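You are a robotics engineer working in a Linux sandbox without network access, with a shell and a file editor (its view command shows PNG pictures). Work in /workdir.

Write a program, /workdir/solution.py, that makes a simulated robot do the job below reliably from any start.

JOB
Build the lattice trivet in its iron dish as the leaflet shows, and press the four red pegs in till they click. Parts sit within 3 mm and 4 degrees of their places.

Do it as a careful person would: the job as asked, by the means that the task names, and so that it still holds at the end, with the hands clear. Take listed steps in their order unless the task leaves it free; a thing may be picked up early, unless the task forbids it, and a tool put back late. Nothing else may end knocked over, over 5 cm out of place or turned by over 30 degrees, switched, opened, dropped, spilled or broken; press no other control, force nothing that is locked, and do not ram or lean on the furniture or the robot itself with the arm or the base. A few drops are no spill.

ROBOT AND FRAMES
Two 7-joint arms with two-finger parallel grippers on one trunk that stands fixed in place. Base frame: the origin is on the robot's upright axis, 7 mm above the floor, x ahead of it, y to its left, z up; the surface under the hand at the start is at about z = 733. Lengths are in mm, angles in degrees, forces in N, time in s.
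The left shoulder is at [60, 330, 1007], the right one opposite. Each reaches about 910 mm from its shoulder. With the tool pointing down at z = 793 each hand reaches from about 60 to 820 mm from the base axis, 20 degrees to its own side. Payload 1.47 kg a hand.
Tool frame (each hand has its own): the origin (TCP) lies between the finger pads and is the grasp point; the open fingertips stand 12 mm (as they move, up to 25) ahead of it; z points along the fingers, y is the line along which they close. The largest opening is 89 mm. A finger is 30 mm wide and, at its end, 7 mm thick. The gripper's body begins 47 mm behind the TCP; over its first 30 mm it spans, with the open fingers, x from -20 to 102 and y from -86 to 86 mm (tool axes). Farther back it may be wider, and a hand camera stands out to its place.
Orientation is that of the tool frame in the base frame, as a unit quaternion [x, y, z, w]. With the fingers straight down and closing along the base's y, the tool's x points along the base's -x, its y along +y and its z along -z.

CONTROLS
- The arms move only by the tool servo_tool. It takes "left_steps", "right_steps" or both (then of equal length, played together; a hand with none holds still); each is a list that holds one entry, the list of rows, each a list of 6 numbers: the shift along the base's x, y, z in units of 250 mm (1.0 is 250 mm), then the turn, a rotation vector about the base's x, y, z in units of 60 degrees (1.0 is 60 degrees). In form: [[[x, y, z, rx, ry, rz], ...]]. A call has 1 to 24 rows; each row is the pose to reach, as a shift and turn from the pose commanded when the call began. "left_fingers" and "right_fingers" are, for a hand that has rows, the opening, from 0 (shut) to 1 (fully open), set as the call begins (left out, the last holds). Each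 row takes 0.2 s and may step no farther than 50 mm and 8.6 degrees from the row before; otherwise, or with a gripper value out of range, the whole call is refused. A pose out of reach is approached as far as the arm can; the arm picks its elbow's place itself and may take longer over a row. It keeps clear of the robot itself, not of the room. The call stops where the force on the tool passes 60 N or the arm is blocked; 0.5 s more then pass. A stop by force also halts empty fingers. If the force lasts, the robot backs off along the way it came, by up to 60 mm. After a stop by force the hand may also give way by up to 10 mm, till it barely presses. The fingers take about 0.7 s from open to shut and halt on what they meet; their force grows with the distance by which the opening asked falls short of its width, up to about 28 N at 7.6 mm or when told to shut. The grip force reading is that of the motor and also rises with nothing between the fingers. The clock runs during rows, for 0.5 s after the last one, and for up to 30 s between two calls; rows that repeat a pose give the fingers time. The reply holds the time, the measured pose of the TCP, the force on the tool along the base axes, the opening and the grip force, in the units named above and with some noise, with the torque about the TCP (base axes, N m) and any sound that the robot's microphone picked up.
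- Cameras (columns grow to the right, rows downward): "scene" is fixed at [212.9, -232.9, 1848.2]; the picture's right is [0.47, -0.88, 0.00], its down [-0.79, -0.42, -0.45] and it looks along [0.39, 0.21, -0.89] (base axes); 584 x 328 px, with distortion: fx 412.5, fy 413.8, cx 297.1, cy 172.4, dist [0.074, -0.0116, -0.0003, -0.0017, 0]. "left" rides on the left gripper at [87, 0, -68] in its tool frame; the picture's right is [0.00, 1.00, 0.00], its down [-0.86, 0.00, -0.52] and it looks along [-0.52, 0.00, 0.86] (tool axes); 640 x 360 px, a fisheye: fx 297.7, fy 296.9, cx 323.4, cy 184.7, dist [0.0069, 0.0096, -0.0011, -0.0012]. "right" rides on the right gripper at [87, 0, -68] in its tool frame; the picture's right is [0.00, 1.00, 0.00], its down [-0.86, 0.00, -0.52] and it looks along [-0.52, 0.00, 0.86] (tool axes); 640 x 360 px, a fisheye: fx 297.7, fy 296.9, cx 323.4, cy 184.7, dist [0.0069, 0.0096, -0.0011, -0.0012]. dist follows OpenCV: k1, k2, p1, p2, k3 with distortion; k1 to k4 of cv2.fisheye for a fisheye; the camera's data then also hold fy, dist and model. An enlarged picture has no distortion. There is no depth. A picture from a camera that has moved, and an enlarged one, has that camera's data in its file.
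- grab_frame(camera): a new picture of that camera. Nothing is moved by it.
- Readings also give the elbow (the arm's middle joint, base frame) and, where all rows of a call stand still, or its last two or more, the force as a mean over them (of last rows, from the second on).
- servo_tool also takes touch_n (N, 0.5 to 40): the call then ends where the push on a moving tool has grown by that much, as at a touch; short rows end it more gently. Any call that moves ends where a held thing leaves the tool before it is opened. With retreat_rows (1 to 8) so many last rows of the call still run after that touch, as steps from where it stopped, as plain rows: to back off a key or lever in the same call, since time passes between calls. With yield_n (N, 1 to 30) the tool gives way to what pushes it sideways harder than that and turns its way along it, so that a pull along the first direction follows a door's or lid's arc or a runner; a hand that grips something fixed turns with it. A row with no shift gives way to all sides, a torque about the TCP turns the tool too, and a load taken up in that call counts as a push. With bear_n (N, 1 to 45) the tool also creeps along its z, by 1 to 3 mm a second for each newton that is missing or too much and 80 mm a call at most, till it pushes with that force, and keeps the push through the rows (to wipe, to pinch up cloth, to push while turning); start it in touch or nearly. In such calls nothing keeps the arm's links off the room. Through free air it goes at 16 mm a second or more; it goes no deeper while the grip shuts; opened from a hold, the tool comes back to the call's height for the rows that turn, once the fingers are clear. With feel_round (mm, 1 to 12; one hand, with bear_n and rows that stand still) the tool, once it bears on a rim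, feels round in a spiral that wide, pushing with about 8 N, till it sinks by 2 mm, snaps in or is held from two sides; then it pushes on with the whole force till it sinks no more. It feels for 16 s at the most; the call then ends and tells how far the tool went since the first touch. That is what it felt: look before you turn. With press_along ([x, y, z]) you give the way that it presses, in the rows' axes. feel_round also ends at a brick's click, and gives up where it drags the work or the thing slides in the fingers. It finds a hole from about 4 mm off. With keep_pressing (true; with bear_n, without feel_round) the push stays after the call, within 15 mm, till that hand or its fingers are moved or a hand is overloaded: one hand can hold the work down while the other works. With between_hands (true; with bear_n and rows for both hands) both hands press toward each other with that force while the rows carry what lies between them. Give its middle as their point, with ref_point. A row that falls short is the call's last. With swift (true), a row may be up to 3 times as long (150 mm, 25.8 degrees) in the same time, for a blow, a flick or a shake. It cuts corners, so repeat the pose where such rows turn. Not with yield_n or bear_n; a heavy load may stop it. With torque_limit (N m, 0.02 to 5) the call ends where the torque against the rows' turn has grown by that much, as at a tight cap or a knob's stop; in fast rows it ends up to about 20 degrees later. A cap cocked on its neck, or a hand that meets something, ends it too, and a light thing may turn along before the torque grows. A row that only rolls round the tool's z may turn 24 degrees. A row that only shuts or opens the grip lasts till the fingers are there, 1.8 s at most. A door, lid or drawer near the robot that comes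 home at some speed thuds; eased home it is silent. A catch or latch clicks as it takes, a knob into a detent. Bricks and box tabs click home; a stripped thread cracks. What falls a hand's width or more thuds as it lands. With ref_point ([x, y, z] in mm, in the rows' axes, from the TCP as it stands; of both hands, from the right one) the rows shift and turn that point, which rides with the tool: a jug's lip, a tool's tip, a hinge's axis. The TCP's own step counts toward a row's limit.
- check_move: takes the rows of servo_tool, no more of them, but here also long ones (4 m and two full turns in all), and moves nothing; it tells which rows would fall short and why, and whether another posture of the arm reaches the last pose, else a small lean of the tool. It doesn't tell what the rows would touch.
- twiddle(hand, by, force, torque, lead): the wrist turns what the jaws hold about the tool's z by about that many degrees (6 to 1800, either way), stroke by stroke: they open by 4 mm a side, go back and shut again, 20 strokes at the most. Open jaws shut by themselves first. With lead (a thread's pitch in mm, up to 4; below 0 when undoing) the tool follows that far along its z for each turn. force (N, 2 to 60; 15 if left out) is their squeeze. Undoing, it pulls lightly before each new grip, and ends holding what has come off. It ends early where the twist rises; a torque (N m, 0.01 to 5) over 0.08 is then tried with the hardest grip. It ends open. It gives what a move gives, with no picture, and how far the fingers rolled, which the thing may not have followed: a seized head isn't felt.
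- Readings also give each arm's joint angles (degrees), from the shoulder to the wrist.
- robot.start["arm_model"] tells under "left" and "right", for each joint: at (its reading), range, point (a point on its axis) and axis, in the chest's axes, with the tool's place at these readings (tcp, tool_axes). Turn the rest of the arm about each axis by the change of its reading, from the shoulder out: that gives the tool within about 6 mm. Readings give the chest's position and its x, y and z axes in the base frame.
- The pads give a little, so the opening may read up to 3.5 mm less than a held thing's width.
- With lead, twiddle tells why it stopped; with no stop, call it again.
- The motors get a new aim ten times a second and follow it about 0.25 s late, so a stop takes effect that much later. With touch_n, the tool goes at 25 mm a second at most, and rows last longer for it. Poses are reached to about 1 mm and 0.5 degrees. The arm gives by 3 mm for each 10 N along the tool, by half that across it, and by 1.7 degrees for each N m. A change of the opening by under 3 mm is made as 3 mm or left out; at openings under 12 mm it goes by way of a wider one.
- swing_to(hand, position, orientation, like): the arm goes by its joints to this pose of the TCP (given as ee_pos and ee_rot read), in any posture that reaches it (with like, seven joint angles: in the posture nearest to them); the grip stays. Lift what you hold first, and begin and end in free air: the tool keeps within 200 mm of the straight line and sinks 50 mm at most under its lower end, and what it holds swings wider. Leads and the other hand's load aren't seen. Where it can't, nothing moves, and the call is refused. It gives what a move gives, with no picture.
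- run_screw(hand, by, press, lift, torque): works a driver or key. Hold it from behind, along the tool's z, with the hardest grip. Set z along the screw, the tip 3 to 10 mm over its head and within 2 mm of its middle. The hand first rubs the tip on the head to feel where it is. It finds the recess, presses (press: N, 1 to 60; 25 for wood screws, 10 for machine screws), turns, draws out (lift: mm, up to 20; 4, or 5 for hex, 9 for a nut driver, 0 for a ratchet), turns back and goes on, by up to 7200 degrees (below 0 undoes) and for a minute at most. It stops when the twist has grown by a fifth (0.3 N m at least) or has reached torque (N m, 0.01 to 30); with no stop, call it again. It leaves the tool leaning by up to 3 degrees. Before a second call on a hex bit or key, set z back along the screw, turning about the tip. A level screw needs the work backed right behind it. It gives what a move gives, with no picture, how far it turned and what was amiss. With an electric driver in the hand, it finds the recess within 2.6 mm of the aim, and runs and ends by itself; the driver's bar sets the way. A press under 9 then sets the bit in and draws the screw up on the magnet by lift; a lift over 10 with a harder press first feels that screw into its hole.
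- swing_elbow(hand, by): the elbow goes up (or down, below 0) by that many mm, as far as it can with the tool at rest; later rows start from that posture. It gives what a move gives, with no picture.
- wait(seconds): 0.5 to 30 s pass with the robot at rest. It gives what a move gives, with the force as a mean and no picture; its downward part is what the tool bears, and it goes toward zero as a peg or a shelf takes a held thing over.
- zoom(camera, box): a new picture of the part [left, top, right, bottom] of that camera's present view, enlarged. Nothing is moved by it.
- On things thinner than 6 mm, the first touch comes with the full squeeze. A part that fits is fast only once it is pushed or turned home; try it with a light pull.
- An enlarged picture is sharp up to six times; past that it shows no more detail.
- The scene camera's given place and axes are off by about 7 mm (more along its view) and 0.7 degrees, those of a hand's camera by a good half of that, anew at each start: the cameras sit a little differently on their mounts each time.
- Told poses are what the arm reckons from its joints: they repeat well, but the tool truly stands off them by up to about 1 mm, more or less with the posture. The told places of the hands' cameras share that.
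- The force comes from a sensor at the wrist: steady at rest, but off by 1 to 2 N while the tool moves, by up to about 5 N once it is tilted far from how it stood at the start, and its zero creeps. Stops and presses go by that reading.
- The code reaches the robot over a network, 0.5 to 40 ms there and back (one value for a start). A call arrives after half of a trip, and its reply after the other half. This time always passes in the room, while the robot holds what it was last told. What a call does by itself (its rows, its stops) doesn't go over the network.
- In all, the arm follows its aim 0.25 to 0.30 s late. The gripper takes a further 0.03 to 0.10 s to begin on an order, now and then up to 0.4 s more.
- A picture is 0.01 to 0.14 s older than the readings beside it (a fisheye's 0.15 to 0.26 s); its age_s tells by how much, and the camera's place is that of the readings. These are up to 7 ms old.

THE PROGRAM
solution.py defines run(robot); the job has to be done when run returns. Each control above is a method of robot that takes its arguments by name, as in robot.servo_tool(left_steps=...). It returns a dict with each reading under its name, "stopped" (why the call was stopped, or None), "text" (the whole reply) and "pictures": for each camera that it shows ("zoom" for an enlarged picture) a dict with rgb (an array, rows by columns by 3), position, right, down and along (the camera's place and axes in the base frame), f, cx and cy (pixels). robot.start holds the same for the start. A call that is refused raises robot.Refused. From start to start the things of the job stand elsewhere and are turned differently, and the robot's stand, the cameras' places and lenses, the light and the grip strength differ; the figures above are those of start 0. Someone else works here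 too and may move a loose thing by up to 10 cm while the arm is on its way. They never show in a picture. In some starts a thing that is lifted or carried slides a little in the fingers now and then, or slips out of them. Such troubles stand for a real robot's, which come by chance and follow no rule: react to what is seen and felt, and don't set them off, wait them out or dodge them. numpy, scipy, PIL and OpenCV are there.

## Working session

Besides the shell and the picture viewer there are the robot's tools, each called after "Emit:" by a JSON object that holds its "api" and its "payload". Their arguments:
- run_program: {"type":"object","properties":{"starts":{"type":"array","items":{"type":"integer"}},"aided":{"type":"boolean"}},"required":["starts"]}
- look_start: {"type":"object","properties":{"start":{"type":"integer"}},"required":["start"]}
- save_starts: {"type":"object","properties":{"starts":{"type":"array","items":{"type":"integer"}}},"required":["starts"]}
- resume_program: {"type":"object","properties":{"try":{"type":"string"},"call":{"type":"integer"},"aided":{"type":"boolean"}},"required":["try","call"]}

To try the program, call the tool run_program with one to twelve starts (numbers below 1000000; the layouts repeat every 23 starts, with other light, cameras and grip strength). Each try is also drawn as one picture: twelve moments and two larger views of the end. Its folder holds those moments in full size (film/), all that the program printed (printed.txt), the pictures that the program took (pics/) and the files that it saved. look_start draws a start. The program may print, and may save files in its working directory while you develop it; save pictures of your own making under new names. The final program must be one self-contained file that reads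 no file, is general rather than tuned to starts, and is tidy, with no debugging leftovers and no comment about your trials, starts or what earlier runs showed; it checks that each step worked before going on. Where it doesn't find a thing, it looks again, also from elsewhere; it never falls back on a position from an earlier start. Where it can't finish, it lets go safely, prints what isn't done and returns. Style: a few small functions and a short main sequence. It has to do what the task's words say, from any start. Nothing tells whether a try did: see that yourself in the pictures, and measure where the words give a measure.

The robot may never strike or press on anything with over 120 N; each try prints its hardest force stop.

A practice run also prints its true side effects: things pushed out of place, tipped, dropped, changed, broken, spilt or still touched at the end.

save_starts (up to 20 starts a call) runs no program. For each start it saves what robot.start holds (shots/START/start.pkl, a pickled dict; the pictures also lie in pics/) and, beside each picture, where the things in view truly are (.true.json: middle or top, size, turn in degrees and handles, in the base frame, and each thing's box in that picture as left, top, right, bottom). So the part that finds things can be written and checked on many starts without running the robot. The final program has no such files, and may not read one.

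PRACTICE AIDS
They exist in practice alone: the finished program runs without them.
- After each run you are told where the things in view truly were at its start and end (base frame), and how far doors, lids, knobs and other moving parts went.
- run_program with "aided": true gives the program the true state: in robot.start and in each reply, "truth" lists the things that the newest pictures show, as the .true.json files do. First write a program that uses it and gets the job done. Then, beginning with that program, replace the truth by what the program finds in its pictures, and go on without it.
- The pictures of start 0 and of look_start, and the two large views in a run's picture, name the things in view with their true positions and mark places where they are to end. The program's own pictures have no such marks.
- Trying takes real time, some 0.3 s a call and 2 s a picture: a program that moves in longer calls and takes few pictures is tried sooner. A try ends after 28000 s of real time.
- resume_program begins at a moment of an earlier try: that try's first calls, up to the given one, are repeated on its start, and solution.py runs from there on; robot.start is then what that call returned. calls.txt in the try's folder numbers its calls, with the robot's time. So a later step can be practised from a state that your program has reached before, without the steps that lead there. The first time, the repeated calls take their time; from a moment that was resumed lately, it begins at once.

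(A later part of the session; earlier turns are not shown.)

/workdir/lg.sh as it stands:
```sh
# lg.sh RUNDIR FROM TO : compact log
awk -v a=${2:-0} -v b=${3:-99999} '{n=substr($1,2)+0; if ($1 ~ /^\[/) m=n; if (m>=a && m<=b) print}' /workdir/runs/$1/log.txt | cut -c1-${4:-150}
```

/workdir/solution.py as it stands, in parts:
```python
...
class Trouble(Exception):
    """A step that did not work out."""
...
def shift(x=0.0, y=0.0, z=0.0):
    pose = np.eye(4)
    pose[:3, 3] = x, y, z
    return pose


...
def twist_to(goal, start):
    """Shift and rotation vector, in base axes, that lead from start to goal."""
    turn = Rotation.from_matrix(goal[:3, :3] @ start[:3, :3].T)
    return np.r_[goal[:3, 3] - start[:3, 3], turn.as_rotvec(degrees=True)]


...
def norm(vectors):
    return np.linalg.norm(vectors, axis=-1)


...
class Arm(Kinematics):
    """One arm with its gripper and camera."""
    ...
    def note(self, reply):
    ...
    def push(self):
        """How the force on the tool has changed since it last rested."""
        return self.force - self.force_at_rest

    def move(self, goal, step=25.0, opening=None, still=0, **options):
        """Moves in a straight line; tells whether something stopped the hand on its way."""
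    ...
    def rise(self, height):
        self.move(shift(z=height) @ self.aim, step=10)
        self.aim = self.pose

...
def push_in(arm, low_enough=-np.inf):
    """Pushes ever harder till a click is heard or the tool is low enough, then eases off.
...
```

```bash
cd /workdir && grep -n "^\[48[6-9]\|^\[49[0-3]" runs/037_start73/log.txt | cut -c1-600; cat dev/debug.py; bash lg.sh 037_start73 676 740 170; cat runs/037_start73/printed.txt | tail -20 | cut -c1-300
```

```text
540:[486 t888]     servo r {'bear_n': 38.0, 'press_along': [0, 0, -1]} [742.2 -30.4 818.2] F [-0.4  0.6  2.3] w 0.0  the arm was blocked; the com
541:[487 t890]     servo r {'bear_n': 42.0, 'press_along': [0, 0, -1]} [745.7 -26.  801.6] F [-0.1 -0.1  3.1] w 0.0  the force on the tool passed
542:[488 t892]     servo r {'bear_n': 45.0, 'press_along': [0, 0, -1]} [750.5 -24.3 801.3] F [-17.7  -7.9  44. ] w 0.0  
543:[489 t895]     servo r {'bear_n': 45.0, 'press_along': [0, 0, -1]} [750.8 -24.7 801.8] F [-1.1 -0.5  3.9] w 0.0  the arm was blocked (hand on
544:[490 t898]     servo r {'bear_n': 45.0, 'press_along': [0, 0, -1]} [756.6 -22.2 801.6] F [-0.7  0.3  4.8] w 0.0  the arm was blocked (hand on
545:[491 t900]     servo r {'touch_n': 5} [756.6 -22.2 801.5] F [0.5 0.1 2.5] w 0.0  the force on the tool change
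546:[492 t902]     servo r {'bear_n': 45.0, 'press_along': [0, 0, -1]} [763.2 -19.2 787.7] F [-18.2  -7.3  41.3] w 0.0  
547:[493 t905]     servo r {'bear_n': 41.199999999999996, 'press_along': [0, 0, -1]} [762.9 -19.5 787.9] F [-3.5  0.2  4. ] w 0.0  the arm was blocked (hand on


# ================= dev wrapper
import sys, pickle, time, traceback, warnings
np.set_printoptions(precision=2, suppress=True, linewidth=200)
_run = run
_S = dict(n=0, t=0, truth=[], pic=0, quiet=0, sv=0)
def _p(*a): print(f'[{_S["n"]} t{_S["t"]:.0f}]', *a, file=_S['log'])
class _Robot:
    def __init__(s, r): s.r = r; s.start = r.start; s.Refused = r.Refused
    def __getattr__(s, k):
        f = getattr(s.r, k)
        def g(**kw):
            _S['n'] += 1
            try: r = f(**kw)
            except s.Refused as e:
                _p('REFUSED', k, e); raise
            _S['t'] = r.get('time', _S['t'])
            if 'truth' in r and k == 'zoom': _S['truth'] = r['truth']; _S.setdefault('all', []).extend(r['truth'])
            if k in ('servo_tool', 'swing_to'):
                h = kw.get('hand') or ('left' if 'left_steps' in kw else 'right')
                o = {a: (round(b * 89) if 'fingers' in a else b) for a, b in kw.items() if a not in ('hand', 'position', 'orientation', 'like') and 'steps' not in a}
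                _p('   ', k[:5], h[0], o or '', np.array(r[h + '_ee_pos']), 'F', np.array(r[h + '_ft_force']), 'w', r[h + '_grip_width'],
                   np.round(r[h + '_joint angles']).astype(int) if k == 'swing_to' else '', (r['stopped'] or '').split('): ')[-1][:28])
            snd = [l for l in r['text'].splitlines() if any(w in l.lower() for w in ('sound', 'click', 'thud', 'heard'))]
            if snd: _p('SOUND', snd)
            return r
        return g
def _err(t):
    c = [o for o in _S['truth'] if o['name'].endswith(t.shape.name)]
    if not c: return ''
    p = apply(t.pose, [0, 0, -3.75]) if t.shape is PEG else apply(t.pose, [0, 0, 8.5]) if t.shape is DISH else t.position
    o = min(c, key=lambda o: norm(np.array(o['centre']) - p))
    return np.r_[p - o['centre'], (heading(t.pose[:3, 0]) - o['yaw'] + 90) % 180 - 90].round(1)
def _draw(view, things, blockers=()):
    im = view.rgb.copy(); im[view.clear == 0] //= 2
    for a, b in view.project(visible_edges(things, view, blockers)) * 16:
        cv2.line(im, tuple(map(int, a)), tuple(map(int, b)), (0, 255, 255), 1, cv2.LINE_AA, 4)
    return im
_fit = fit
def fit(things, views, doubt, axes=np.eye(4), blockers=(), **k):
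    r = _fit(things, views, doubt, axes, blockers, **k)
    if not _S['quiet']:
        m = r.pose @ inv(things[0].pose); tw = twist_to(r.pose, things[0].pose)
        _S['pic'] += 1
        _p('  fit', _S['pic'], sys._getframe(1).f_code.co_name, r.shape.name, len(things), f'm={r.match:.2f}', np.r_[tw[:3] @ axes[:3, :3], tw[3:] @ axes[:3, :3]].round(1), 'err', _err(r))
        try: cv2.imwrite(f'fit{_S["pic"]:03d}.jpg', _draw(views[0], [Thing(t.shape, m @ t.pose) for t in things], blockers)[..., ::-1])
        except Exception as e: _p('nodraw', e)
    return r
def _wrap(name, quiet=False, after=None, owner=None):
    f = getattr(owner, name) if owner else globals().get(name)
    if f is None: return
    def g(*a, **k):
        t = time.process_time(); _S['quiet'] += quiet
        if not quiet and not after: _p('>>', name, [x for x in a if isinstance(x, int)])
        try: r = f(*a, **k)
        finally: _S['quiet'] -= quiet
        if after and not _S['quiet']: after(r, a, time.process_time() - t)
        return r
    setattr(owner, name, g) if owner else globals().__setitem__(name, g)
def _stock(r, a, t):
    b = a[0]; _S['truth'] = _S.get('all', [])[::-1]
    _p('stock z', round(b.z, 2), 'wall', b.right_end(600).round(), heading(b.wall[:3, 0]).round(1), 'built', sorted(b.built), f'{t:.0f}s')
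    for x in ([b.dish] + b.loose) * bool(b.z_doubt < 1): _p('     ', x.shape.name, x.position.round(), round(heading(x.pose[:3, 0])), x.pose[2, :3].round(1), f'm={x.match:.2f}', _err(x))
    _S['sv'] += 1
    if b.z_doubt < 1: pickle.dump(dict(views=[{k: v for k, v in w.__dict__.items() if k != 'tone'} for w in a[1]], truth=_S.pop('all', []), wall=b.wall, z=b.z, built=set(b.built)), open(f'survey{_S["sv"]}.pkl', 'wb'))
def _reach(name):
    def f(r, a, t): _p('  plan', name, a[0].name, f'{r.cost:.1f} {t:.1f}s', (r.tool[:3, 3].round(), r.tool[:3, 2].round(2), r.grip.pose[:3, 3].round(), r.grip.width) if r else '')
    return f
def _peg(r, a, t):
    _S['pic'] += 1; _p('  peg_at', _S['pic'], f'm={r.match:.2f}', r.position, r.pose[:3, 2], _err(r)); cv2.imwrite(f'fit{_S["pic"]:03d}.jpg', _draw(a[1][0], [r])[..., ::-1])
_wrap('take_stock', True, _stock, Bench); _wrap('peg_at', True, _peg)
for _n in ('plan_direct', 'plan_taking', 'plan_giving', 'plan_meeting'): _wrap(_n, True, _reach(_n))
for _n in ('survey', 'fetch', 'take', 'hand_over', 'put_in_place', 'press_peg', 'press_home', 'set_down', 'free_hands', 'inspect', 'scoop', 'lift_out'): _wrap(_n)
_fetch = fetch
def _tt(t): return (t.shape.name, t.pose.tolist(), float(t.match))
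def fetch(arms, bench, step):
    open(f'state{_S["n"]}.txt', 'w').write(repr(dict(z=float(bench.z), wall=bench.wall.tolist(), fix=bench.fixtures.data.round().astype(int).tolist(), dish=_tt(bench.dish), loose=[_tt(t) for t in bench.loose], built=bench.built, pressed=bench.pressed,
        arms=[dict(mount=a.mount.tolist(), err=a.mount_error.tolist(), sh=a.shoulder.tolist(), lens={k: float(a.lens[k]) for k in ('f', 'cx', 'cy')}) for a in arms])))
    return _fetch(arms, bench, step)
_T = Trouble.__init__
def _ti(s, *a): _T(s, *a); _p('TROUBLE', *a)
Trouble.__init__ = _ti
def _judge(robot):
    T = robot.grab_frame(camera='scene')['truth']; T = T if sum(o['name'].endswith(('dish', 'slat', 'red peg')) for o in T) == 12 else []
    d = [o for o in T if o['name'].endswith('dish')][0]
    F = shift(*d['centre'][:2], d['foot_top_z'][0]) @ rot('z', d['yaw'])
    E = []
    for sh, pl in LEAFLET:
        p = apply(F @ pl, [0, 0, -3.75 * (sh is PEG)])
        o = min((o for o in T if o['name'].endswith(sh.name)), key=lambda o: norm(p - o['centre']))
        E.append(np.r_[(o['centre'] - p) @ F[:3, :3], (sh is not PEG) * ((heading((F @ pl)[:3, 0]) - o['yaw'] + 90) % 180 - 90)])
    E = np.array(E); _p('errors', E.round(1).tolist())
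    _p('END judge', norm(E[:, :3]).max().round(1), 'mm', abs(E[:, 3]).max().round(1), 'deg pegs z', E[7:, 2].round(1))
def run(robot):
    _S['log'] = open('log.txt', 'w', buffering=1)
    out = sys.stdout; sys.stdout = _S['log']
    try: _run(_Robot(robot))
    except Exception: traceback.print_exc(file=_S['log']); print(traceback.format_exc()[-100:], file=out)
    sys.stdout = out
    try: _judge(robot)
    except Exception as e: _p('nojudge', e)
    _p('END cpu', round(time.process_time()))
    print(*[l[:110] for l in open('log.txt') if 'one:' in l or 'END j' in l][-3:], sep='')
[676 t1194] stock z 747.48 wall -572.0 2.0 built [0, 1, 2, 3, 4, 5, 6, 7, 8, 9] 11s
[676 t1194]       dish [ 665. -136.  748.] 92 [-0. -0.  1.] m=0.59 [-0.3 -0.4  0.4  0.4]
[676 t1194]       peg block [731. 178. 758.] 93 [-0. -0.  1.] m=0.87 [-0.6  0.  -0.6 -0.4]
[676 t1194]       red peg [714. -63. 782.] -1 [-0.1 -0.   1. ] m=0.76 [ -0.4  -0.1  -0.1 -63.9]
[676 t1194] >> fetch [10]
[676 t1194]   plan plan_direct left 2.2 0.3s (array([712., -63., 812.]), array([ 0.27, -0.02, -0.96]), array([-4.,  0., 30.]), 18.0)
[676 t1194]   plan plan_direct right 1.7 0.4s (array([713., -63., 810.]), array([ 0.1 , -0.01, -0.99]), array([-3.,  0., 28.]), 18.0)
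[676 t1194] >> take []
[677 t1226]     swing l  [380.3 494.6 977.6] F [-0.8 -0.6 -0.1] w 0.0 [-27 -22   0 137   0  65 -27] 
[678 t1228]     servo r {'right_fingers': 40} [ 379.9 -410.   977.3] F [ 0.5  0.6 -0.1] w 40.2  
[679 t1231]     swing r  [713.1 -62.8 860.3] F [ 0.7  0.6 -0.1] w 40.2 [24 51 -2 60 -2 64 24] 
[681 t1232]   fit 84 look_at_part red peg 1 m=0.77 [-0.3 -0.3  0.   0.  -0.   0. ] err [ -0.7  -0.4  -0.1 -63.8]
[682 t1234]     servo r {'right_fingers': 29} [713.1 -62.7 860.3] F [ 0.7  0.6 -0.1] w 28.9  
[683 t1235]     servo r {'touch_n': 4} [713.  -63.  840.5] F [0.3 0.6 0.1] w 28.9  
[684 t1237]     servo r {'touch_n': 4} [713.2 -62.9 810. ] F [ 0.9  0.7 -0.2] w 28.9  
[685 t1238]     servo r {'right_fingers': 0} [713.2 -63.1 810. ] F [ 0.5  0.6 -0.2] w 17.2  
[686 t1240]     servo r  [712.7 -63.4 860. ] F [ 0.7  0.7 -0.7] w 17.2  
[686 t1240] >> put_in_place [10]
[687 t1241]     swing r  [711.2 -62.5 857.3] F [ 0.5  0.8 -0.1] w 17.2 [24 46 -2 70 -3 54 23] 
[689 t1242]   fit 85 look_at_load red peg 1 m=0.67 [ 0.1 -0.   0.1  0.   1.5  0. ] err [ -0.   -0.4  -0.3 -63.8]
[691 t1243]   fit 86 look_at_dish dish 11 m=0.57 [-0.3 -0.3  0.1  0.3  0.1  0.1] err [ 0.4 -0.7  0.5 -0.6]
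[691 t1243]   fit 87 look_at_dish long maple slat 10 m=0.63 [ 0.  -0.1 -0.  -0.  -0.  -0.1] err [-0.5 -0.6  0.  -0.6]
[692 t1245]     servo r {'touch_n': 4} [711.4 -63.  829.7] F [0.6 0.9 0. ] w 17.2  
[693 t1248]     servo r {'touch_n': 4} [711.8 -62.8 819.7] F [ 0.4  0.8 -0.4] w 17.2  the force on the tool change
[694 t1250]     servo r {'bear_n': 6, 'press_along': [0, 0, -1]} [712.  -62.5 819.9] F [-2.8 -0.6  6.1] w 17.2  
[695 t1252]     servo r {'bear_n': 13.0, 'press_along': [0, 0, -1]} [711.9 -62.7 819.5] F [-5.8 -1.4 13.2] w 17.2  
[696 t1254]     servo r {'bear_n': 22.0, 'press_along': [0, 0, -1]} [710.2 -63.4 808.3] F [1.5 0.9 8.6] w 17.2  
[697 t1257]     servo r {'bear_n': 8.7, 'press_along': [0, 0, -1]} [710.2 -63.4 808.3] F [0.5 0.9 8.5] w 17.2  
[698 t1259]     servo r {'bear_n': 4.35, 'press_along': [0, 0, -1]} [710.6 -63.2 808.4] F [0.5 0.  3.8] w 17.2  
[699 t1262]     servo r {'bear_n': 2.0, 'press_along': [0, 0, -1]} [710.8 -62.8 808.3] F [0.2 0.4 1.9] w 17.2  
[700 t1263]     servo r {'right_fingers': 29} [710.5 -63.2 806.9] F [ 0.3  0.5 -0.2] w 29.2  
[701 t1265]     servo r  [710.3 -63.  856.9] F [ 0.7  1.  -0.7] w 29.2  
[701 t1265] >> press_home [10]
[702 t1266]     swing r  [713.3 -62.7 862.8] F [ 0.6  1.1 -0.3] w 29.2 [21 59  3 44 -3 77  6] 
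[703 t1268]     servo r {'right_fingers': 0} [713.3 -62.8 862.7] F [ 0.7  0.7 -0.1] w 0.0  
[705 t1269]   fit 88 look_at_dish dish 12 m=0.55 [-0.2 -0.   0.6  0.1 -0.1  0. ] err [ 0.3 -0.7  0.6 -0.5]
[705 t1269]   fit 89 look_at_dish long maple slat 11 m=0.57 [ 0.1 -0.1 -0.  -0.  -0.  -0.1] err [-0.7 -0.6  0.  -0.6]
[706 t1270]     servo r {'touch_n': 4} [713.3 -62.6 840.5] F [0.4 0.6 0.1] w 0.0  
[707 t1273]     servo r {'touch_n': 3} [713.5 -62.3 816.2] F [0.1 0.9 1.2] w 0.0  the force on the tool change
[708 t1276]     servo r {'bear_n': 13.0, 'press_along': [0, 0, -1]} [715.  -61.1 816.6] F [-2.5  0.2 13. ] w 0.0  
[709 t1278]     servo r {'bear_n': 22.0, 'press_along': [0, 0, -1]} [715.5 -61.  816.4] F [-3.1 -0.4 21.9] w 0.0  
[710 t1280]     servo r {'bear_n': 28.0, 'press_along': [0, 0, -1]} [715.3 -61.1 816.1] F [-2.6 -0.6 27.1] w 0.0  
[711 t1282]     servo r {'bear_n': 33.0, 'press_along': [0, 0, -1]} [715.1 -61.1 815.8] F [-3.5 -1.3 32.4] w 0.0  
[712 t1285]     servo r {'bear_n': 38.0, 'press_along': [0, 0, -1]} [712.7 -62.  810.8] F [-8.8 -2.5 38.2] w 0.0  
[712 t1285] SOUND ['heard: snap']
[713 t1287]     servo r {'bear_n': 38.2, 'press_along': [0, 0, -1]} [712.5 -62.1 810.8] F [-4.5 -1.2 38. ] w 0.0  
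[714 t1290]     servo r {'bear_n': 19.1, 'press_along': [0, 0, -1]} [712.8 -61.9 810.8] F [-0.3  0.2 19.1] w 0.0  
[715 t1292]     servo r {'bear_n': 2.0, 'press_along': [0, 0, -1]} [713.2 -61.8 810.8] F [1.7 2.1 2.2] w 0.0  
[716 t1294]     servo r  [712.8 -62.8 858.7] F [ 0.3  0.9 -0.6] w 0.0  
[716 t1294] >> free_hands []
[719 t1298]     swing r  [ 379.8 -410.3  977.3] F [ 0.6  0.9 -0.4] w 0.0 [-15 -28   1 142   0  66 -14] 
Done: the lattice is built and all four pegs have clicked.
[719 t1298] nojudge list index out of range
[719 t1298] END cpu 270
Done: the lattice is built and all four pegs have clicked.
```

```bash
cd /workdir && cat src/60_plan.py; grep -c "arm was blocked" runs/03[0-7]*/log.txt | grep -v ":0"
```

```text
# ---------------------------------------------------------------- choosing grips

PLAY = 11.0
LOOK_OPENING = 40.0


@dataclass(eq=False)
class Grip:
    """Where the tool stands in a part's frame, how wide the part is there, and how awkward that is."""
    pose: np.ndarray
    width: float
    cost: float = 0.0
    play: float = PLAY

    @property
    def opening(self):
        return self.width + self.play

    def boxes(self):
        return hand_boxes(self.opening, self.width)


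@dataclass(eq=False)
class Reach:
    """An arm that applies a grip with its tool at a pose; without one the cost is infinite."""
    cost: float = np.inf
    arm: Arm = None
    grip: Grip = None
    tool: np.ndarray = None

    def __lt__(self, other):
        return self.cost < other.cost

    def __bool__(self):
        return bool(self.cost < np.inf)


def pinch(lean, depth):
    """Tool pose whose fingers reach so deep along z, about the z axis, while leaning about y."""
    side = -1 if lean < 0 else 1
    corner = np.interp(abs(lean), (0, 10, 20, 30, 45, 60, 90), (-16, -14, -10, -6, 0, 4, 5))
    return shift(side * corner, 0, depth) @ rot('y', lean) @ shift(side * 16, 0, -fingertip(16))


def both_ways(*values):
    return sorted({sign * value for value in values for sign in (1, -1)}, key=abs)


def grips_of(shape):
    """The ways to hold a part, the best first."""
    if shape is PEG:
        ends = ((shift(z=-STEM_LENGTH), 14, 2 * STEM_RADIUS),
                (shift(z=HEAD_HEIGHT) @ FINGERS_DOWN, 10, 2 * HEAD_RADIUS))
        grips = [Grip(end @ pinch(lean, depth), width, abs(lean) / 40 + min(lean ** 2 / 2000, 1.5))
                 for end, depth, width in ends for lean in both_ways(0, 10, 20, 30, 45, 55, 65, 77, 90)]
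        grips.append(Grip(shift(z=-STEM_LENGTH) @ pinch(0, 7), 2 * STEM_RADIUS, 4))
    else:
        faces = zip(rot('x', [0, 90, 180, 270]), (SLAT_HEIGHT, SLAT_WIDTH) * 2, (SLAT_WIDTH, SLAT_HEIGHT) * 2)
        offsets = [x for x in both_ways(0, 26, 48, 64, 80, 92) if abs(x) < shape.length / 2 - 10]
        grips = [Grip(face @ shift(x, 0, -height / 2) @ pinch(lean, depth), width,
                      (x / 40) ** 2 + abs(lean) / 15 + (14 - depth) / 3)
                 for face, height, width in faces for x in offsets
                 for lean in both_ways(0, 10, 20, 30, 45) for depth in (14, 9)]
        for grip in grips:
            ends_hidden = apply(inv(grip.pose), [shape.length / 2, 0, 0])[0] > 100
            grip.cost += 3 * (ends_hidden and shape is LONG_WALNUT)
    return sorted(grips, key=lambda grip: grip.cost)


def likenesses(shape):
    """The turns that leave a part as it is."""
    return rot('z', np.arange(0, 360, 15 if shape is PEG else 180))


def hand_gap(tool, boxes, points):
    local = apply(inv(tool), points)
    local = local[box_distance(box((-60, 117), 90, (-200, 25)), local) < 10]
    return min(box_distance(bounds, local).min(initial=10) for bounds in boxes)


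def try_reach(arm, grip, tool, points):
    """Rates coming down to a tool pose among these points, and opening or closing the fingers there."""
    if tool[2, 2] > -0.4 or abs(tool[2, 1]) > 0.45:
        return Reach()
    boxes = grip.boxes()
    if min(apply(tool, corners(bounds))[:, 2].min() for bounds in boxes) < arm.bench.z + 1.5:
        return Reach()
    joints, hover_cost = arm.best_posture(shift(z=HOVER) @ tool)
    if hover_cost == np.inf:
        return Reach()
    gap = hand_gap(tool, boxes, points)
    if gap < 1 or arm.room(joints, arm.other.parked_posture(), loaded=False)[0] < 0:
        return Reach()
    return Reach(grip.cost + max(hover_cost, arm.best_posture(tool)[1]) + (10 - gap) ** 2 / 25, arm, grip, tool)


def reach_to_take(arm, grip, part, points):
    """The best way to take a part with a grip; a slat far away may be taken askew, as it rights itself in the jaws."""
    best = Reach()
    for skew in both_ways(0) if part.shape is PEG else both_ways(0, 12, 24):
        if best.cost > grip.cost + abs(skew) / 3:
            for turn in likenesses(part.shape):
                reach = try_reach(arm, grip, part.pose @ turn @ rot('x', skew) @ grip.pose, points)
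                reach.cost += abs(skew) / 3
                best = min(best, reach)
    return best


def reach_to_put(arm, grip, shape, goal, points):
    """The best way to bring a part to a pose with a grip; the last few millimetres it may sink by itself."""
    return min(try_reach(arm, grip, shift(z=3) @ goal @ turn @ grip.pose, points) for turn in likenesses(shape))


def cheapest(grips, rate):
    """The best reach that rate gives for any of the grips, which come sorted by cost."""
    best = Reach()
    for grip in grips:
        if grip.cost + 1.5 < best.cost:
            best = min(best, rate(grip))
    return best


def plan_direct(arm, part, goal):
    """How this arm can take a part so that it can also put it at the goal."""
    def rate(grip):
        put = reach_to_put(arm, grip, part.shape, goal, points)
        take = reach_to_take(arm, grip, part, points) if put else Reach()
        take.cost += put.cost - grip.cost
        return take

    points = arm.bench.points(without=part)
    return cheapest(grips_of(part.shape), rate)


def plan_taking(arm, part):
    """How this arm can get hold of a part at all, if need be with the fingers barely wider than it."""
    points, grips = arm.bench.points(without=part), grips_of(part.shape)
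    grips += [Grip(grip.pose, grip.width, grip.cost + grips[-1].cost, 4) for grip in grips]
    return cheapest(grips, lambda grip: reach_to_take(arm, grip, part, points))


def ways_to_put(arm, shape, goal):
    points = arm.bench.points()
    return sorted(filter(None, (reach_to_put(arm, grip, shape, goal, points) for grip in grips_of(shape))))


def second_grips(shape, first, puts):
    """The grips, the best first, that leave room for a first hand on the part and suit one of the puts."""
    first_hand = np.vstack([fill(bounds, 5) for bounds in first.boxes()])
    for put, turn in itertools.product(puts, likenesses(shape)[::6 if shape is PEG else 1]):
        grip = Grip(turn @ put.grip.pose, put.grip.width, put.cost)
        if hand_gap(inv(first.pose) @ grip.pose, grip.boxes(), first_hand) > 2:
            yield grip


def plan_giving(arm, part, puts):
    """How this arm can take a part so that the other can take it over and make one of the puts."""
    def rate(grip):
        take = reach_to_take(arm, grip, part, points)
        second = take and next(second_grips(part.shape, grip, puts), None)
        take.cost += second.cost - puts[0].cost if second else np.inf
        return take

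    points = arm.bench.points(without=part)
    return cheapest(grips_of(part.shape), rate) if puts else Reach()


def plan_setting_down(arm):
    """How the held part can be laid on a free spot between the arms."""
    shape, points, best = arm.held.shape, arm.bench.points(), Reach()
    surroundings = cKDTree(points[:, :2])
    spots, turns = arm.bench.free_spots()[:40:8], rot('z', np.arange(0, 360, 30))
    for spot, turn, rest in itertools.product(spots, turns, shape.rests):
        pose = shift(*spot) @ turn @ rest
        room = surroundings.query(apply(pose, shape.points)[:, :2])[0].min()
        if room > 8:
            reach = try_reach(arm, arm.grip, shift(z=3) @ pose @ arm.grip.pose, points)
            reach.cost += 200 / room
            best = min(best, reach)
    return best


def plan_pressing(arm, part):
    """How the shut fingertips can be set on the middle of a part's top."""
    tips = [Grip(shift(z=part.shape.top) @ FINGERS_DOWN @ rot('y', lean) @ shift(np.sign(lean) * 15, 0, -fingertip(0)),
                 0, abs(lean) / 10) for lean in both_ways(0, 10, 20, 30, 45)]
    points = arm.bench.points()
    return cheapest(tips, lambda tip: reach_to_put(arm, tip, part.shape, part.pose, points))


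def meeting_poses(giver, across):
    """Poses of the giver's tool over a free spot, with the taker's tool at the pose across from it."""
    toward = across[:3, 2] - [0, 0, 1]
    aligned = np.eye(4)
    aligned[:3, :3] = Rotation.align_vectors([[0, giver.shoulder[1], 0]], [toward])[0].as_matrix()
    spot = giver.bench.free_spots()[0]
    for height, yaw, roll in itertools.product((110, 160, 230), (0, -25, 25), range(0, 360, 30)):
        centre = shift(*spot + [0, 0, height]) @ rot('z', yaw) @ rot('y', roll)
        yield height / 60, centre @ aligned @ shift(z=-fingertip(0))


def plan_meeting(giver, puts):
    """Where the giver should hold its part out, and the grip with which the other hand should take it."""
    def rate(grip):
        across, best = giver.held.pose @ grip.pose, Reach()
        for cost, tool in meeting_poses(giver, across):
            cost += grip.cost + abs(across[1, 1])
            cost += meeting_cost(giver, tool, tool @ across, best.cost - cost)
            best = min(best, Reach(cost, giver.other, grip, tool))
        return best

    return cheapest(second_grips(giver.held.shape, Grip(inv(giver.held.pose), giver.grip.width), puts), rate)


def meeting_cost(giver, giver_tool, taker_tool, limit):
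    """How awkward a meeting is for both arms; infinite if it is over the limit or they come too close."""
    taker = giver.other
    giver_joints, giver_cost = giver.best_posture(giver_tool)
    if giver_cost >= limit:
        return np.inf
    taker_joints, taker_cost = taker.best_posture(taker_tool @ shift(z=-HOVER))
    if giver_cost + taker_cost >= limit:
        return np.inf
    if min(giver.room(giver_joints, taker_joints), taker.room(taker_joints, giver_joints)) < 5:
        return np.inf
    return giver_cost + max(taker_cost, taker.best_posture(taker_tool)[1])


runs/037_start73/log.txt:8
```

```bash
cd /workdir && cat resume.sh build.sh; cat dev/resume*.py 2>/dev/null | head -60; ls dev; cat src/10_geometry.py
```

```text
cd /workdir; (echo -n "_R = "; cat runs/$1/state$2.txt; echo; cat dev/res_t.py) > dev/res.py; shift; shift; bash build.sh dev/res.py $@
cd /workdir; if [ "$1" = final ]; then cat src/*.py > solution.py; else cat src/*.py dev/debug.py $@ > solution.py; fi; python -c "import solution"
ba.py
debug.py
drop.py
drop_pegs.py
drop_slats.py
ed.py
ik0.py
ins.py
kin.py
last.sh
m1.py
main_survey.py
off.py
old
par.sh
presses.py
res.py
res_t.py
sb.sh
slip.py
slip_pegs.py
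slip_slats.py
src_backup_031
t_c.py
t_cal.py
t_d.py
t_f.py
t_fall.py
t_h.py
t_mar.py
t_o.py
t_one.py
t_p.py
t_peg.py
t_peg1.py
t_peg2.py
t_pv.py
t_r.py
t_rand.py
t_rv.py
t_s.py
t_tip.py
two.sh
x0.py
x1.py
x2.py
x3.py
x4.py
x5.py
x6.py
"""Builds the lattice trivet: three maple slats, four walnut slats, four pegs.

Lengths are in mm, angles in degrees, and a pose is a 4 x 4 matrix.
"""
import itertools
import re
from contextlib import suppress
from dataclasses import dataclass

import cv2
import numpy as np
from scipy import fft, ndimage
from scipy.optimize import least_squares
from scipy.spatial import cKDTree
from scipy.spatial.transform import Rotation


class Trouble(Exception):
    """A step that did not work out."""


# ---------------------------------------------------------------- geometry

def rot(axis, degrees):
    """Pose, or array of poses, turned about one coordinate axis."""
    angle = np.radians(degrees)
    i, j = {'x': (1, 2), 'y': (2, 0), 'z': (0, 1)}[axis]
    pose = np.tile(np.eye(4), np.shape(angle) + (1, 1))
    pose[..., i, i] = pose[..., j, j] = np.cos(angle)
    pose[..., j, i], pose[..., i, j] = np.sin(angle), -np.sin(angle)
    return pose


def shift(x=0.0, y=0.0, z=0.0):
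    pose = np.eye(4)
    pose[:3, 3] = x, y, z
    return pose


def from_twist(twist):
    """Pose from a shift and a rotation vector."""
    pose = shift(*twist[:3])
    pose[:3, :3] = cv2.Rodrigues(np.radians(twist[3:6]))[0]
    return pose


def twist_to(goal, start):
    """Shift and rotation vector, in base axes, that lead from start to goal."""
    turn = Rotation.from_matrix(goal[:3, :3] @ start[:3, :3].T)
    return np.r_[goal[:3, 3] - start[:3, 3], turn.as_rotvec(degrees=True)]


def inv(pose):
    return np.linalg.inv(pose)


def apply(pose, points):
    return np.asarray(points) @ pose[:3, :3].T + pose[:3, 3]


def norm(vectors):
    return np.linalg.norm(vectors, axis=-1)


def heading(vector):
    return np.degrees(np.arctan2(vector[..., 1], vector[..., 0]))


def box(x, y, z):
    """Box as its low and high corner; a single number is a half width."""
    return np.array([sorted(s) if np.ndim(s) else (-s, s) for s in (x, y, z)], float).T


def corners(bounds):
    return np.array(list(itertools.product(*bounds.T)))


def box_distance(bounds, points):
    """Distance of points from a box, negative inside it."""
    out = np.maximum(bounds[0] - points, points - bounds[1])
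    return norm(np.maximum(out, 0)) + np.minimum(out.max(-1), 0)


def grid(x_range, y_range, step, z=0.0):
    """Points of a level grid; rows run along x and columns along y."""
    x, y = np.meshgrid(np.arange(*x_range, step), np.arange(*y_range, step), indexing='ij')
    return np.stack([x, y, np.full(x.shape, z)], -1).astype(np.float32)
```

```bash
cd /workdir && cat dev/res_t.py; cat > dev/x7.py <<'EOF'

def run(robot):
    np.set_printoptions(precision=1, suppress=True, linewidth=200)
    class B: click_heard = False
    arm = Arm.__new__(Arm); arm.robot, arm.name, arm.bench, arm.held = robot, 'right', B(), None
    arm.note(robot.start); arm.aim = arm.pose; arm.force_at_rest = np.array([0.7, 0.5, 0.2])
    print(robot.start['text'][:300])
    p0 = arm.pose
    ob = arm.bear
    def bear(f, aside=(0, 0), **k):
        want = arm.aim[:2, 3] + aside - p0[:2, 3]
        ob(f, aside, **k)
        print(f, 'aim', want, 'pose', twist_to(arm.pose, p0), 'F', arm.push(), 'q', arm.joints, arm.reply['stopped'] or '')
        if arm.reply['stopped']:
            print(arm.reply['text'][:500]); raise Trouble('x')
    arm.bear = bear
    print(p0[:3, :3].round(2))
    with suppress(Trouble): push_in(arm)
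EOF
cat src/*.py dev/x7.py > solution.py
```

```text
_SH = {x.name: x for x in (LONG_MAPLE, SHORT_MAPLE, LONG_WALNUT, SHORT_WALNUT, PEG, DISH, BLOCK)}
def _th(t): return Thing(_SH[t[0]], np.array(t[1]), t[2])
_B = Bench.__init__; _A = Arm.__init__
def _b(s):
    _B(s); s.z, s.z_doubt, s.wall, s.built = _R['z'], 0.3, np.array(_R['wall']), _R['built']
    s.pressed = _R.get('pressed', set(s.built)); s.fixtures = cKDTree(np.array(_R['fix'], float)); s.dish = _th(_R['dish']); s.loose = [_th(t) for t in _R['loose']]
def _a(s, robot, name, bench):
    d = _R['arms'][name == 'right']; st = robot.start
    st.setdefault('arm_model', {})[name] = dict(point=[np.array(d['sh']) - st['chest position']])
    st['pictures'][name] = dict(d['lens'], rgb=np.zeros((360, 640, 3)), position=[0, 0, 0], right=[1, 0, 0], down=[0, 1, 0], along=[0, 0, 1])
    _A(s, robot, name, bench); s.mount, s.mount_error = np.array(d['mount']), np.array(d['err'])
Bench.__init__, Arm.__init__ = _b, _a
_sv = survey
def survey(*a, **k):
    if _S.get('skipped'): return _sv(*a, **k)
    _S['skipped'] = 1
```

Emit:
{"api": "resume_program", "payload": {"try": "037_start73", "call": 481, "aided": true}}

```text
start 73: the program ran to its end; ended at 888 s after 5 calls; force stops 2, the hardest at 73 N; side effects: tv peg2 is still touched; picture: runs/038_start73/film.png
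truly, at the start (base frame, mm): short maple slat middle [564.0, 199.0, 758.0], turned -81.0 degrees; long maple slat middle [656.0, 176.0, 758.0], turned -95.0 degrees; short maple slat middle [609.0, 173.0, 758.0], turned -87.0 degrees; short walnut slat middle [626.0, -383.0, 758.0], turned -94.0 degrees; long walnut slat middle [411.0, -340.0, 758.0], turned 33.0 degrees; long walnut slat middle [738.0, -431.0, 758.0], turned -87.0 degrees; short walnut slat middle [861.0, -361.0, 758.0], turned 137.0 degrees; red peg middle [781.0, 257.0, 762.0], turned 56.0 degrees; red peg middle [494.0, 122.0, 762.0], turned 136.0 degrees; red peg middle [816.0, 160.0, 762.0], turned 80.0 degrees; red peg middle [331.0, 134.0, 762.0], turned -178.0 degrees; setting wheel middle [549.0, 400.0, 753.0], turned -87.0 degrees; trivet dish middle [684.0, -114.0, 756.0], turned -87.0 degrees; mill crank middle [614.0, 420.0, 764.0], turned -87.0 degrees; peg block middle [732.0, 178.0, 759.0], turned -87.0 degrees; thumb nut middle [544.0, 457.0, 754.0], turned -87.0 degrees
truly, at the end (base frame, mm): short maple slat middle [631.0, -117.0, 765.0], turned -88.0 degrees; long maple slat middle [683.0, -115.0, 765.0], turned 92.0 degrees; short maple slat middle [735.0, -114.0, 765.0], turned -88.0 degrees; short walnut slat middle [685.0, -187.0, 765.0], turned 2.0 degrees; long walnut slat middle [684.0, -139.0, 765.0], turned 2.0 degrees; long walnut slat middle [682.0, -91.0, 765.0], turned -178.0 degrees; short walnut slat middle [681.0, -43.0, 765.0], turned -178.0 degrees; red peg middle [737.0, -186.0, 772.0], turned -133.0 degrees; red peg middle [633.0, -189.0, 772.0], turned -59.0 degrees; red peg middle [734.0, -41.0, 777.0], turned -135.0 degrees; red peg middle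 [629.0, -45.0, 772.0], turned 119.0 degrees; trivet dish middle [683.0, -115.0, 756.0], turned -88.0 degrees; leaflet middle [947.0, -3.0, 880.0], turned -86.0 degrees; peg block middle [732.0, 178.0, 759.0], turned -87.0 degrees; thumb nut middle [542.0, 513.0, 754.0], turned -87.0 degrees; thumb nut middle [544.0, 457.0, 754.0], turned -87.0 degrees
time: 875.7
left_ee_pos: [379.8, 495.0, 977.7]
left_ee_rot: [1.0, -0.001, 0.001, -0.001]
left_ft_force: [-0.2, -0.1, 0.2]
left_moment: [0.01, -0.05, 0.0]
left_grip_width: 16.8
left_gripper_force: 0.1
left_joint angles: [-26.8, -21.8, -0.4, 136.8, -0.2, 64.9, -27.1]
left_elbow: [6.0, 303.0, 1298.9]
r
[[ 0.7  0.7  0.1]
 [ 0.7 -0.7  0.1]
 [ 0.2 -0.  -1. ]]
13.0 aim [-0.1 -0.1] pose [ 1.9  2.5 -0.2  0.3 -0.6  0. ] F [-0.2  1.3 12.2] q [ 20.9  60.9   3.3  51.    1.6  58.3 -25.3] 
22.0 aim [-0.2  0.4] pose [ 2.1  3.8 -0.9  0.3 -0.6  0. ] F [-6.  -0.3 21.5] q [ 21.   61.2   3.3  50.6   1.6  58.4 -25.1] 
28.0 aim [-2.2  0.4] pose [ 1.8  3.9 -0.9  0.4 -1.2  0.1] F [-5.2 -0.8 27.3] q [ 21.   60.4   3.3  52.3   1.5  57.  -25.1] 
33.0 aim [-4.1  0.3] pose [ 1.7  3.9 -1.   0.4 -1.6  0. ] F [-5.2 -1.5 32.6] q [ 21.   60.1   3.2  53.    1.4  56.4 -25.1] 
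38.0 aim [-6.2 -0.1] pose [ 2.6  4.1 -1.1  0.6 -1.9  0. ] F [-0.6  0.1  2.5] q [ 21.   59.6   3.3  53.9   1.3  55.5 -25. ] stopped in row 9 (right hand): the arm was blocked; the commanded pose is now the measured one
time: 887.9
left_ee_pos: [379.9, 494.8, 977.6]
left_ee_rot: [1.0, -0.001, 0.001, -0.001]
left_ft_force: [-0.3, -0.1, -0.1]
left_mean force: [-0.23, -0.09, 0.22]
left_moment: [0.0, -0.05, 0.0]
left_grip_width: 16.8
left_gripper_force: 0.1
left_joint angles: [-26.8, -21.8, -0.4, 136.8, -0.2, 64.9, -27.1]
left_elbow: [6.0, 303.0, 1298.9]
right_ee_pos: [743.3, -30.0, 817.7]
right_ee_rot: [0.913, 0.395, 0.097, -0.033]
right_ft_force: [0.1, 0.6, 2.7]
right_mean force: [-3.9, -0.82, 37.23]
right_moment
```

```bash
cd /workdir && cat > dev/x7.py <<'EOF'

def run(robot):
    np.set_printoptions(precision=1, suppress=True, linewidth=200)
    class B: click_heard = False
    arm = Arm.__new__(Arm); arm.robot, arm.name, arm.bench, arm.held = robot, 'right', B(), None
    arm.note(robot.start); arm.aim = arm.pose; arm.force_at_rest = np.array([0.7, 0.5, 0.2])
    p0 = arm.pose
    log = open('log.txt', 'w')
    for lat in (0, 0.25, 0.45):
        print('lat', lat, file=log)
        for d in np.arange(4, 26, 1.5):
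            goal = shift(-lat * d * .92, -lat * d * .39, -d) @ p0
            st = arm.move(goal, still=3)
            print(d, 'err', twist_to(goal, arm.pose), round(norm(twist_to(goal, arm.pose)[:3]), 1), 'pose', twist_to(arm.pose, p0)[:3], 'F', arm.push(), (arm.reply['stopped'] or '')[:70], 'snap' * ('snap' in arm.reply['text']), file=log)
            if st or arm.push()[2] > 50: break
        arm.move(shift(z=10) @ p0); arm.move(p0)
    arm.move(shift(z=40) @ p0)
EOF
cat src/*.py dev/x7.py > solution.py
```

```text
(no output)
```

Emit:
{"api": "resume_program", "payload": {"try": "037_start73", "call": 481, "aided": true}}

```text
start 73: the program ran to its end; ended at 935 s after 46 calls; force stops 0; side effects: none; picture: runs/039_start73/film.png
truly, at the start (base frame, mm): short maple slat middle [564.0, 199.0, 758.0], turned -81.0 degrees; long maple slat middle [656.0, 176.0, 758.0], turned -95.0 degrees; short maple slat middle [609.0, 173.0, 758.0], turned -87.0 degrees; short walnut slat middle [626.0, -383.0, 758.0], turned -94.0 degrees; long walnut slat middle [411.0, -340.0, 758.0], turned 33.0 degrees; long walnut slat middle [738.0, -431.0, 758.0], turned -87.0 degrees; short walnut slat middle [861.0, -361.0, 758.0], turned 137.0 degrees; red peg middle [781.0, 257.0, 762.0], turned 56.0 degrees; red peg middle [494.0, 122.0, 762.0], turned 136.0 degrees; red peg middle [816.0, 160.0, 762.0], turned 80.0 degrees; red peg middle [331.0, 134.0, 762.0], turned -178.0 degrees; setting wheel middle [549.0, 400.0, 753.0], turned -87.0 degrees; trivet dish middle [684.0, -114.0, 756.0], turned -87.0 degrees; mill crank middle [614.0, 420.0, 764.0], turned -87.0 degrees; peg block middle [732.0, 178.0, 759.0], turned -87.0 degrees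; thumb nut middle [544.0, 457.0, 754.0], turned -87.0 degrees
truly, at the end (base frame, mm): short maple slat middle [631.0, -116.0, 765.0], turned -88.0 degrees; long maple slat middle [683.0, -115.0, 765.0], turned 91.0 degrees; short maple slat middle [735.0, -113.0, 765.0], turned -88.0 degrees; short walnut slat middle [685.0, -187.0, 765.0], turned 2.0 degrees; long walnut slat middle [684.0, -139.0, 765.0], turned 2.0 degrees; long walnut slat middle [682.0, -91.0, 765.0], turned -178.0 degrees; short walnut slat middle [681.0, -43.0, 765.0], turned -178.0 degrees; red peg middle [737.0, -186.0, 772.0], turned -133.0 degrees; red peg middle [633.0, -189.0, 772.0], turned -59.0 degrees; red peg middle [733.0, -42.0, 772.0], turned -135.0 degrees; red peg middle [629.0, -45.0, 772.0], turned 119.0 degrees; trivet dish middle [683.0, -115.0, 756.0], turned -88.0 degrees; leaflet middle [947.0, -3.0, 880.0], turned -86.0 degrees; peg block middle [732.0, 178.0, 759.0], turned -87.0 degrees; thumb nut middle [542.0, 513.0, 754.0], turned -87.0 degrees; thumb nut middle [544.0, 457.0, 754.0], turned -87.0 degrees
```

```bash
cd /workdir && cat runs/039_start73/log.txt
```

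```text
lat 0
4.0 err [-0.5 -0.3 -4.  -0.   0.1 -0. ] 4.0 pose [0.5 0.3 0. ] F [-1.2 -0.7  4.4]  
5.5 err [-0.5 -0.4 -5.4  0.   0.3 -0. ] 5.4 pose [ 0.5  0.4 -0.1] F [-1.3 -0.5  6.2]  
7.0 err [-0.7 -0.7 -6.9 -0.1  0.3 -0. ] 7.0 pose [ 0.7  0.7 -0.1] F [-1.2 -0.4  7.4]  
8.5 err [-1.5 -1.6 -8.4 -0.1  0.3 -0. ] 8.7 pose [ 1.5  1.6 -0.1] F [-0.8  0.4  8.9]  
10.0 err [-1.4 -1.6 -9.9 -0.3  0.5 -0. ] 10.1 pose [ 1.4  1.6 -0.1] F [0.7 1.3 9.5]  
11.5 err [ -2.   -2.3 -11.   -0.2   0.5  -0. ] 11.4 pose [ 2.   2.3 -0.5] F [-0.1  1.  10.6]  
13.0 err [ -2.1  -2.6 -12.4  -0.2   0.5  -0. ] 12.8 pose [ 2.1  2.6 -0.6] F [-1.3  0.7 12.7]  
14.5 err [ -1.8  -2.9 -13.9  -0.4   0.7  -0. ] 14.3 pose [ 1.8  2.9 -0.6] F [ 0.3  1.7 13.1]  
16.0 err [ -1.9  -3.1 -15.3  -0.5   0.7  -0. ] 15.7 pose [ 1.9  3.1 -0.7] F [-2.3  1.5 15.6]  
17.5 err [ -1.9  -3.3 -16.8  -0.3   0.6  -0. ] 17.2 pose [ 1.9  3.3 -0.7] F [-3.2  1.  16.8]  
19.0 err [ -2.   -3.6 -18.2  -0.3   0.6  -0. ] 18.7 pose [ 2.   3.6 -0.8] F [-4.7  0.6 19.1]  
20.5 err [ -2.   -3.8 -19.6  -0.3   0.6  -0. ] 20.1 pose [ 2.   3.8 -0.9] F [-5.4  0.  20.6]  
22.0 err [ -3.   -3.8 -21.2  -0.4   0.6  -0.3] 21.7 pose [ 3.   3.8 -0.8] F [-1.2  0.3  1.9] stopped in row 4 (right hand): the arm was blocked; the commanded pose 
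lat 0.25
4.0 err [-0.5 -0.7 -4.  -0.2  0.1 -0.1] 4.1 pose [-0.4  0.3  0. ] F [-0.5  0.3  5.6]  
5.5 err [-0.9 -0.8 -5.5 -0.2  0.1 -0.1] 5.6 pose [-0.4  0.3  0. ] F [-1.8 -0.3  7.9]  
7.0 err [-1.2 -1.  -6.9 -0.2  0.1 -0.1] 7.1 pose [-0.4  0.3 -0.1] F [-2.7 -0.6  9.4]  
8.5 err [-1.5 -1.1 -8.5 -0.2  0.3 -0. ] 8.7 pose [-0.5  0.3  0. ] F [-2.   0.4 10.9]  
10.0 err [ -1.8  -1.3 -10.   -0.2   0.3  -0. ] 10.2 pose [-0.5  0.3  0. ] F [-2.5 -0.2 11.8]  
11.5 err [ -2.1  -1.5 -11.4  -0.2   0.4  -0. ] 11.7 pose [-0.5  0.4 -0.1] F [-2.8 -1.1 13.9]  
13.0 err [ -2.4  -1.6 -13.   -0.3   0.6   0.1] 13.3 pose [-0.6  0.3  0. ] F [-2.  -0.3 14.7]  
14.5 err [ -2.7  -1.8 -14.4  -0.3   0.6   0.1] 14.8 pose [-0.6  0.4 -0.1] F [-2.9 -0.7 17. ]  
16.0 err [ -3.1  -2.  -15.9  -0.3   0.6   0.1] 16.3 pose [-0.6  0.4 -0.1] F [-3.8 -1.2 18.3]  
17.5 err [ -3.4  -2.1 -17.4  -0.3   0.6   0.1] 17.9 pose [-0.6  0.4 -0.1] F [-5.3 -1.7 20.5]  
19.0 err [ -3.7  -2.3 -18.9  -0.3   0.7   0.1] 19.4 pose [-0.7  0.4 -0.1] F [-3.7 -0.7 21.2]  
20.5 err [ -4.   -2.4 -20.4  -0.3   0.7   0.1] 20.9 pose [-0.7  0.4 -0.1] F [-5.2 -1.3 23.5]  
22.0 err [ -5.   -2.6 -21.8  -0.3   1.1   0.1] 22.5 pose [-0.1  0.5 -0.2] F [-0.7  0.3  1.9] stopped in row 4 (right hand): the arm was blocked; the commanded pose 
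lat 0.45
4.0 err [-1.4 -0.2 -4.2 -0.   0.6 -0. ] 4.4 pose [-0.3 -0.5  0.2] F [1.2 0.5 5.3]  
5.5 err [-1.9 -0.5 -5.7 -0.   0.6  0.1] 6.0 pose [-0.4 -0.5  0.2] F [1.5 0.5 6.3]  
7.0 err [-2.5 -0.7 -7.2 -0.   0.6  0.1] 7.7 pose [-0.4 -0.5  0.2] F [0.5 0.2 8.3]  
8.5 err [-2.9 -0.9 -8.7 -0.1  0.8  0.1] 9.2 pose [-0.6 -0.6  0.2] F [1.7 1.1 9. ]  
10.0 err [ -3.5  -1.1 -10.2  -0.1   0.8   0.1] 10.8 pose [-0.6 -0.7  0.2] F [ 0.6  0.7 11.1]  
11.5 err [ -3.6  -1.2 -11.4  -0.1   1.1   0.1] 12.0 pose [-1.2 -0.8 -0.1] F [ 1.7  0.6 11.2]  
13.0 err [ -4.   -1.4 -12.9  -0.2   1.2   0.1] 13.6 pose [-1.4 -0.9 -0.1] F [ 1.4  0.3 13.3]  
14.5 err [ -3.9  -1.  -14.5  -0.2   1.2   0.1] 15.1 pose [-2.1 -1.5  0. ] F [ 0.2 -0.5 15.6]  
16.0 err [ -4.4  -1.1 -16.   -0.2   1.2   0.1] 16.6 pose [-2.2 -1.7  0. ] F [ 0.9  0.3 16. ]  
17.5 err [ -5.   -1.4 -17.5  -0.3   1.2   0.1] 18.3 pose [-2.2 -1.7  0. ] F [ 0.4  0.3 17. ]  
19.0 err [ -5.4  -1.2 -18.8  -0.2   1.4   0.1] 19.6 pose [-2.5 -2.1 -0.2] F [-0.1  0.  19.2]  
20.5 err [ -5.2  -0.7 -19.8  -0.1   1.3   0.1] 20.5 pose [-3.3 -2.9 -0.7] F [-0.3 -0.9 20.6]  
22.0 err [ -5.3   0.  -16.5  -0.1   1.   -0.2] 17.3 pose [-3.8 -3.9 -5.5] F [-3.3 -1.1  3.8] stopped in row 4 (right hand): the arm was blocked; the commanded pose snap
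```

```bash
cd /workdir && grep -B2 "SOUND" runs/037_start73/log.txt | cut -c1-150 | sed "s/, 'press_along': \[0, 0, -1\]//"; cat dev/presses.py | head -30
```

```text
[313 t572]     servo r {'bear_n': 28.0} [ 633.3 -187.2  816.7] F [-4.9 -1.2 27.4] w 0.0  
[314 t575]     servo r {'bear_n': 33.0} [ 630.4 -188.4  810.7] F [-8.6 -2.2 33.1] w 0.0  
[314 t575] SOUND ['heard: snap']
--
[371 t683]     servo l {'bear_n': 33.0} [630.1 -45.5 816.3] F [-5.6  2.7 32.7] w 0.0  
[372 t684]     servo l {'bear_n': 38.0} [626.8 -43.4 810.6] F [-2.8  1.5  3.6] w 0.0  the force on the tool passed
[372 t684] SOUND ['heard: snap']
--
[427 t782]     servo r {'bear_n': 28.0} [ 738.9 -184.7  816.6] F [-6.3 -1.4 28. ] w 0.0  
[428 t784]     servo r {'bear_n': 33.0} [ 736.  -185.8  810.9] F [-1.6  0.   2.3] w 0.0  the force on the tool passed
[428 t784] SOUND ['heard: snap']
--
[711 t1282]     servo r {'bear_n': 33.0} [715.1 -61.1 815.8] F [-3.5 -1.3 32.4] w 0.0  
[712 t1285]     servo r {'bear_n': 38.0} [712.7 -62.  810.8] F [-8.8 -2.5 38.2] w 0.0  
[712 t1285] SOUND ['heard: snap']
import re,sys
for d in sys.argv[1:]:
    out=[];cur=None
    for l in open(d+'/log.txt'):
        m=re.search(r'>> press_home \[(\d+)\]',l)
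        if m: cur=[] if int(m[1])>6 else None
        elif cur is not None:
            m=re.search(r'servo (.).*\[([-\d. ]+)\] F \[([-\d. ]+)\]',l)
            if m: cur.append((float(m[2].split()[2]),float(m[3].split()[2]),'force on' in l))
            if l.startswith('PRESS'):
                zend=min(c[0] for c in cur); f=max(cur,key=lambda c:c[1]); t=[c for c in cur if c[2]]
                out.append(f'touch+{t[0][0]-zend if t else -1:.1f} max{f[1]:.0f}N@{f[0]-zend:.1f} {l.split()[2][0]}{float(l.split()[3]):.1f}');cur=None
    print(d[-8:],' | '.join(out))
```

```bash
cd /workdir && cat > dev/x7.py <<'EOF'

def run(robot):
    np.set_printoptions(precision=1, suppress=True, linewidth=200)
    class B: click_heard = False
    arm = Arm.__new__(Arm); arm.robot, arm.name, arm.bench, arm.held = robot, 'right', B(), None
    arm.note(robot.start); arm.aim = arm.pose; arm.force_at_rest = np.array([0.7, 0.5, 0.2])
    p0 = arm.pose
    log = open('log.txt', 'w')
    def show(*a): print(*a, 'pose', twist_to(arm.pose, p0), 'F', arm.push(), 'mean', arm.reply.get('right_mean force'), f't{arm.reply["time"]:.1f}', (arm.reply['stopped'] or '')[:70], 'snap' * ('snap' in arm.reply['text']), file=log)
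    def home():
        arm.rise(40); arm.move(arm.aim, still=2); arm.aim = arm.pose; arm.move(shift(z=5) @ p0); arm.move(shift(z=-10) @ p0, step=3, touch_n=3); show('touch')
    arm.bear(22, (-3, -1.3)); show('bear 22')
    arm.note(robot.wait(seconds=1)); show('wait')
    for k in range(6):
        arm.move(shift(z=3) @ arm.aim, still=2); show('up', 3 * k + 3)
    home()
    for f, a in ((45, 0), (45, 5), (45, 10)):
        arm.bear(f, (-a * .92, -a * .39)); show('bear', f, a)
        if not arm.reply['stopped']:
            arm.bear(f); show('again')
        if not arm.reply['stopped']:
            arm.bear(2, (a * .92, a * .39)); show('ease')
        home()
    arm.move(shift(z=40) @ p0)
EOF
cat src/*.py dev/x7.py > solution.py
```

```text
(no output)
```

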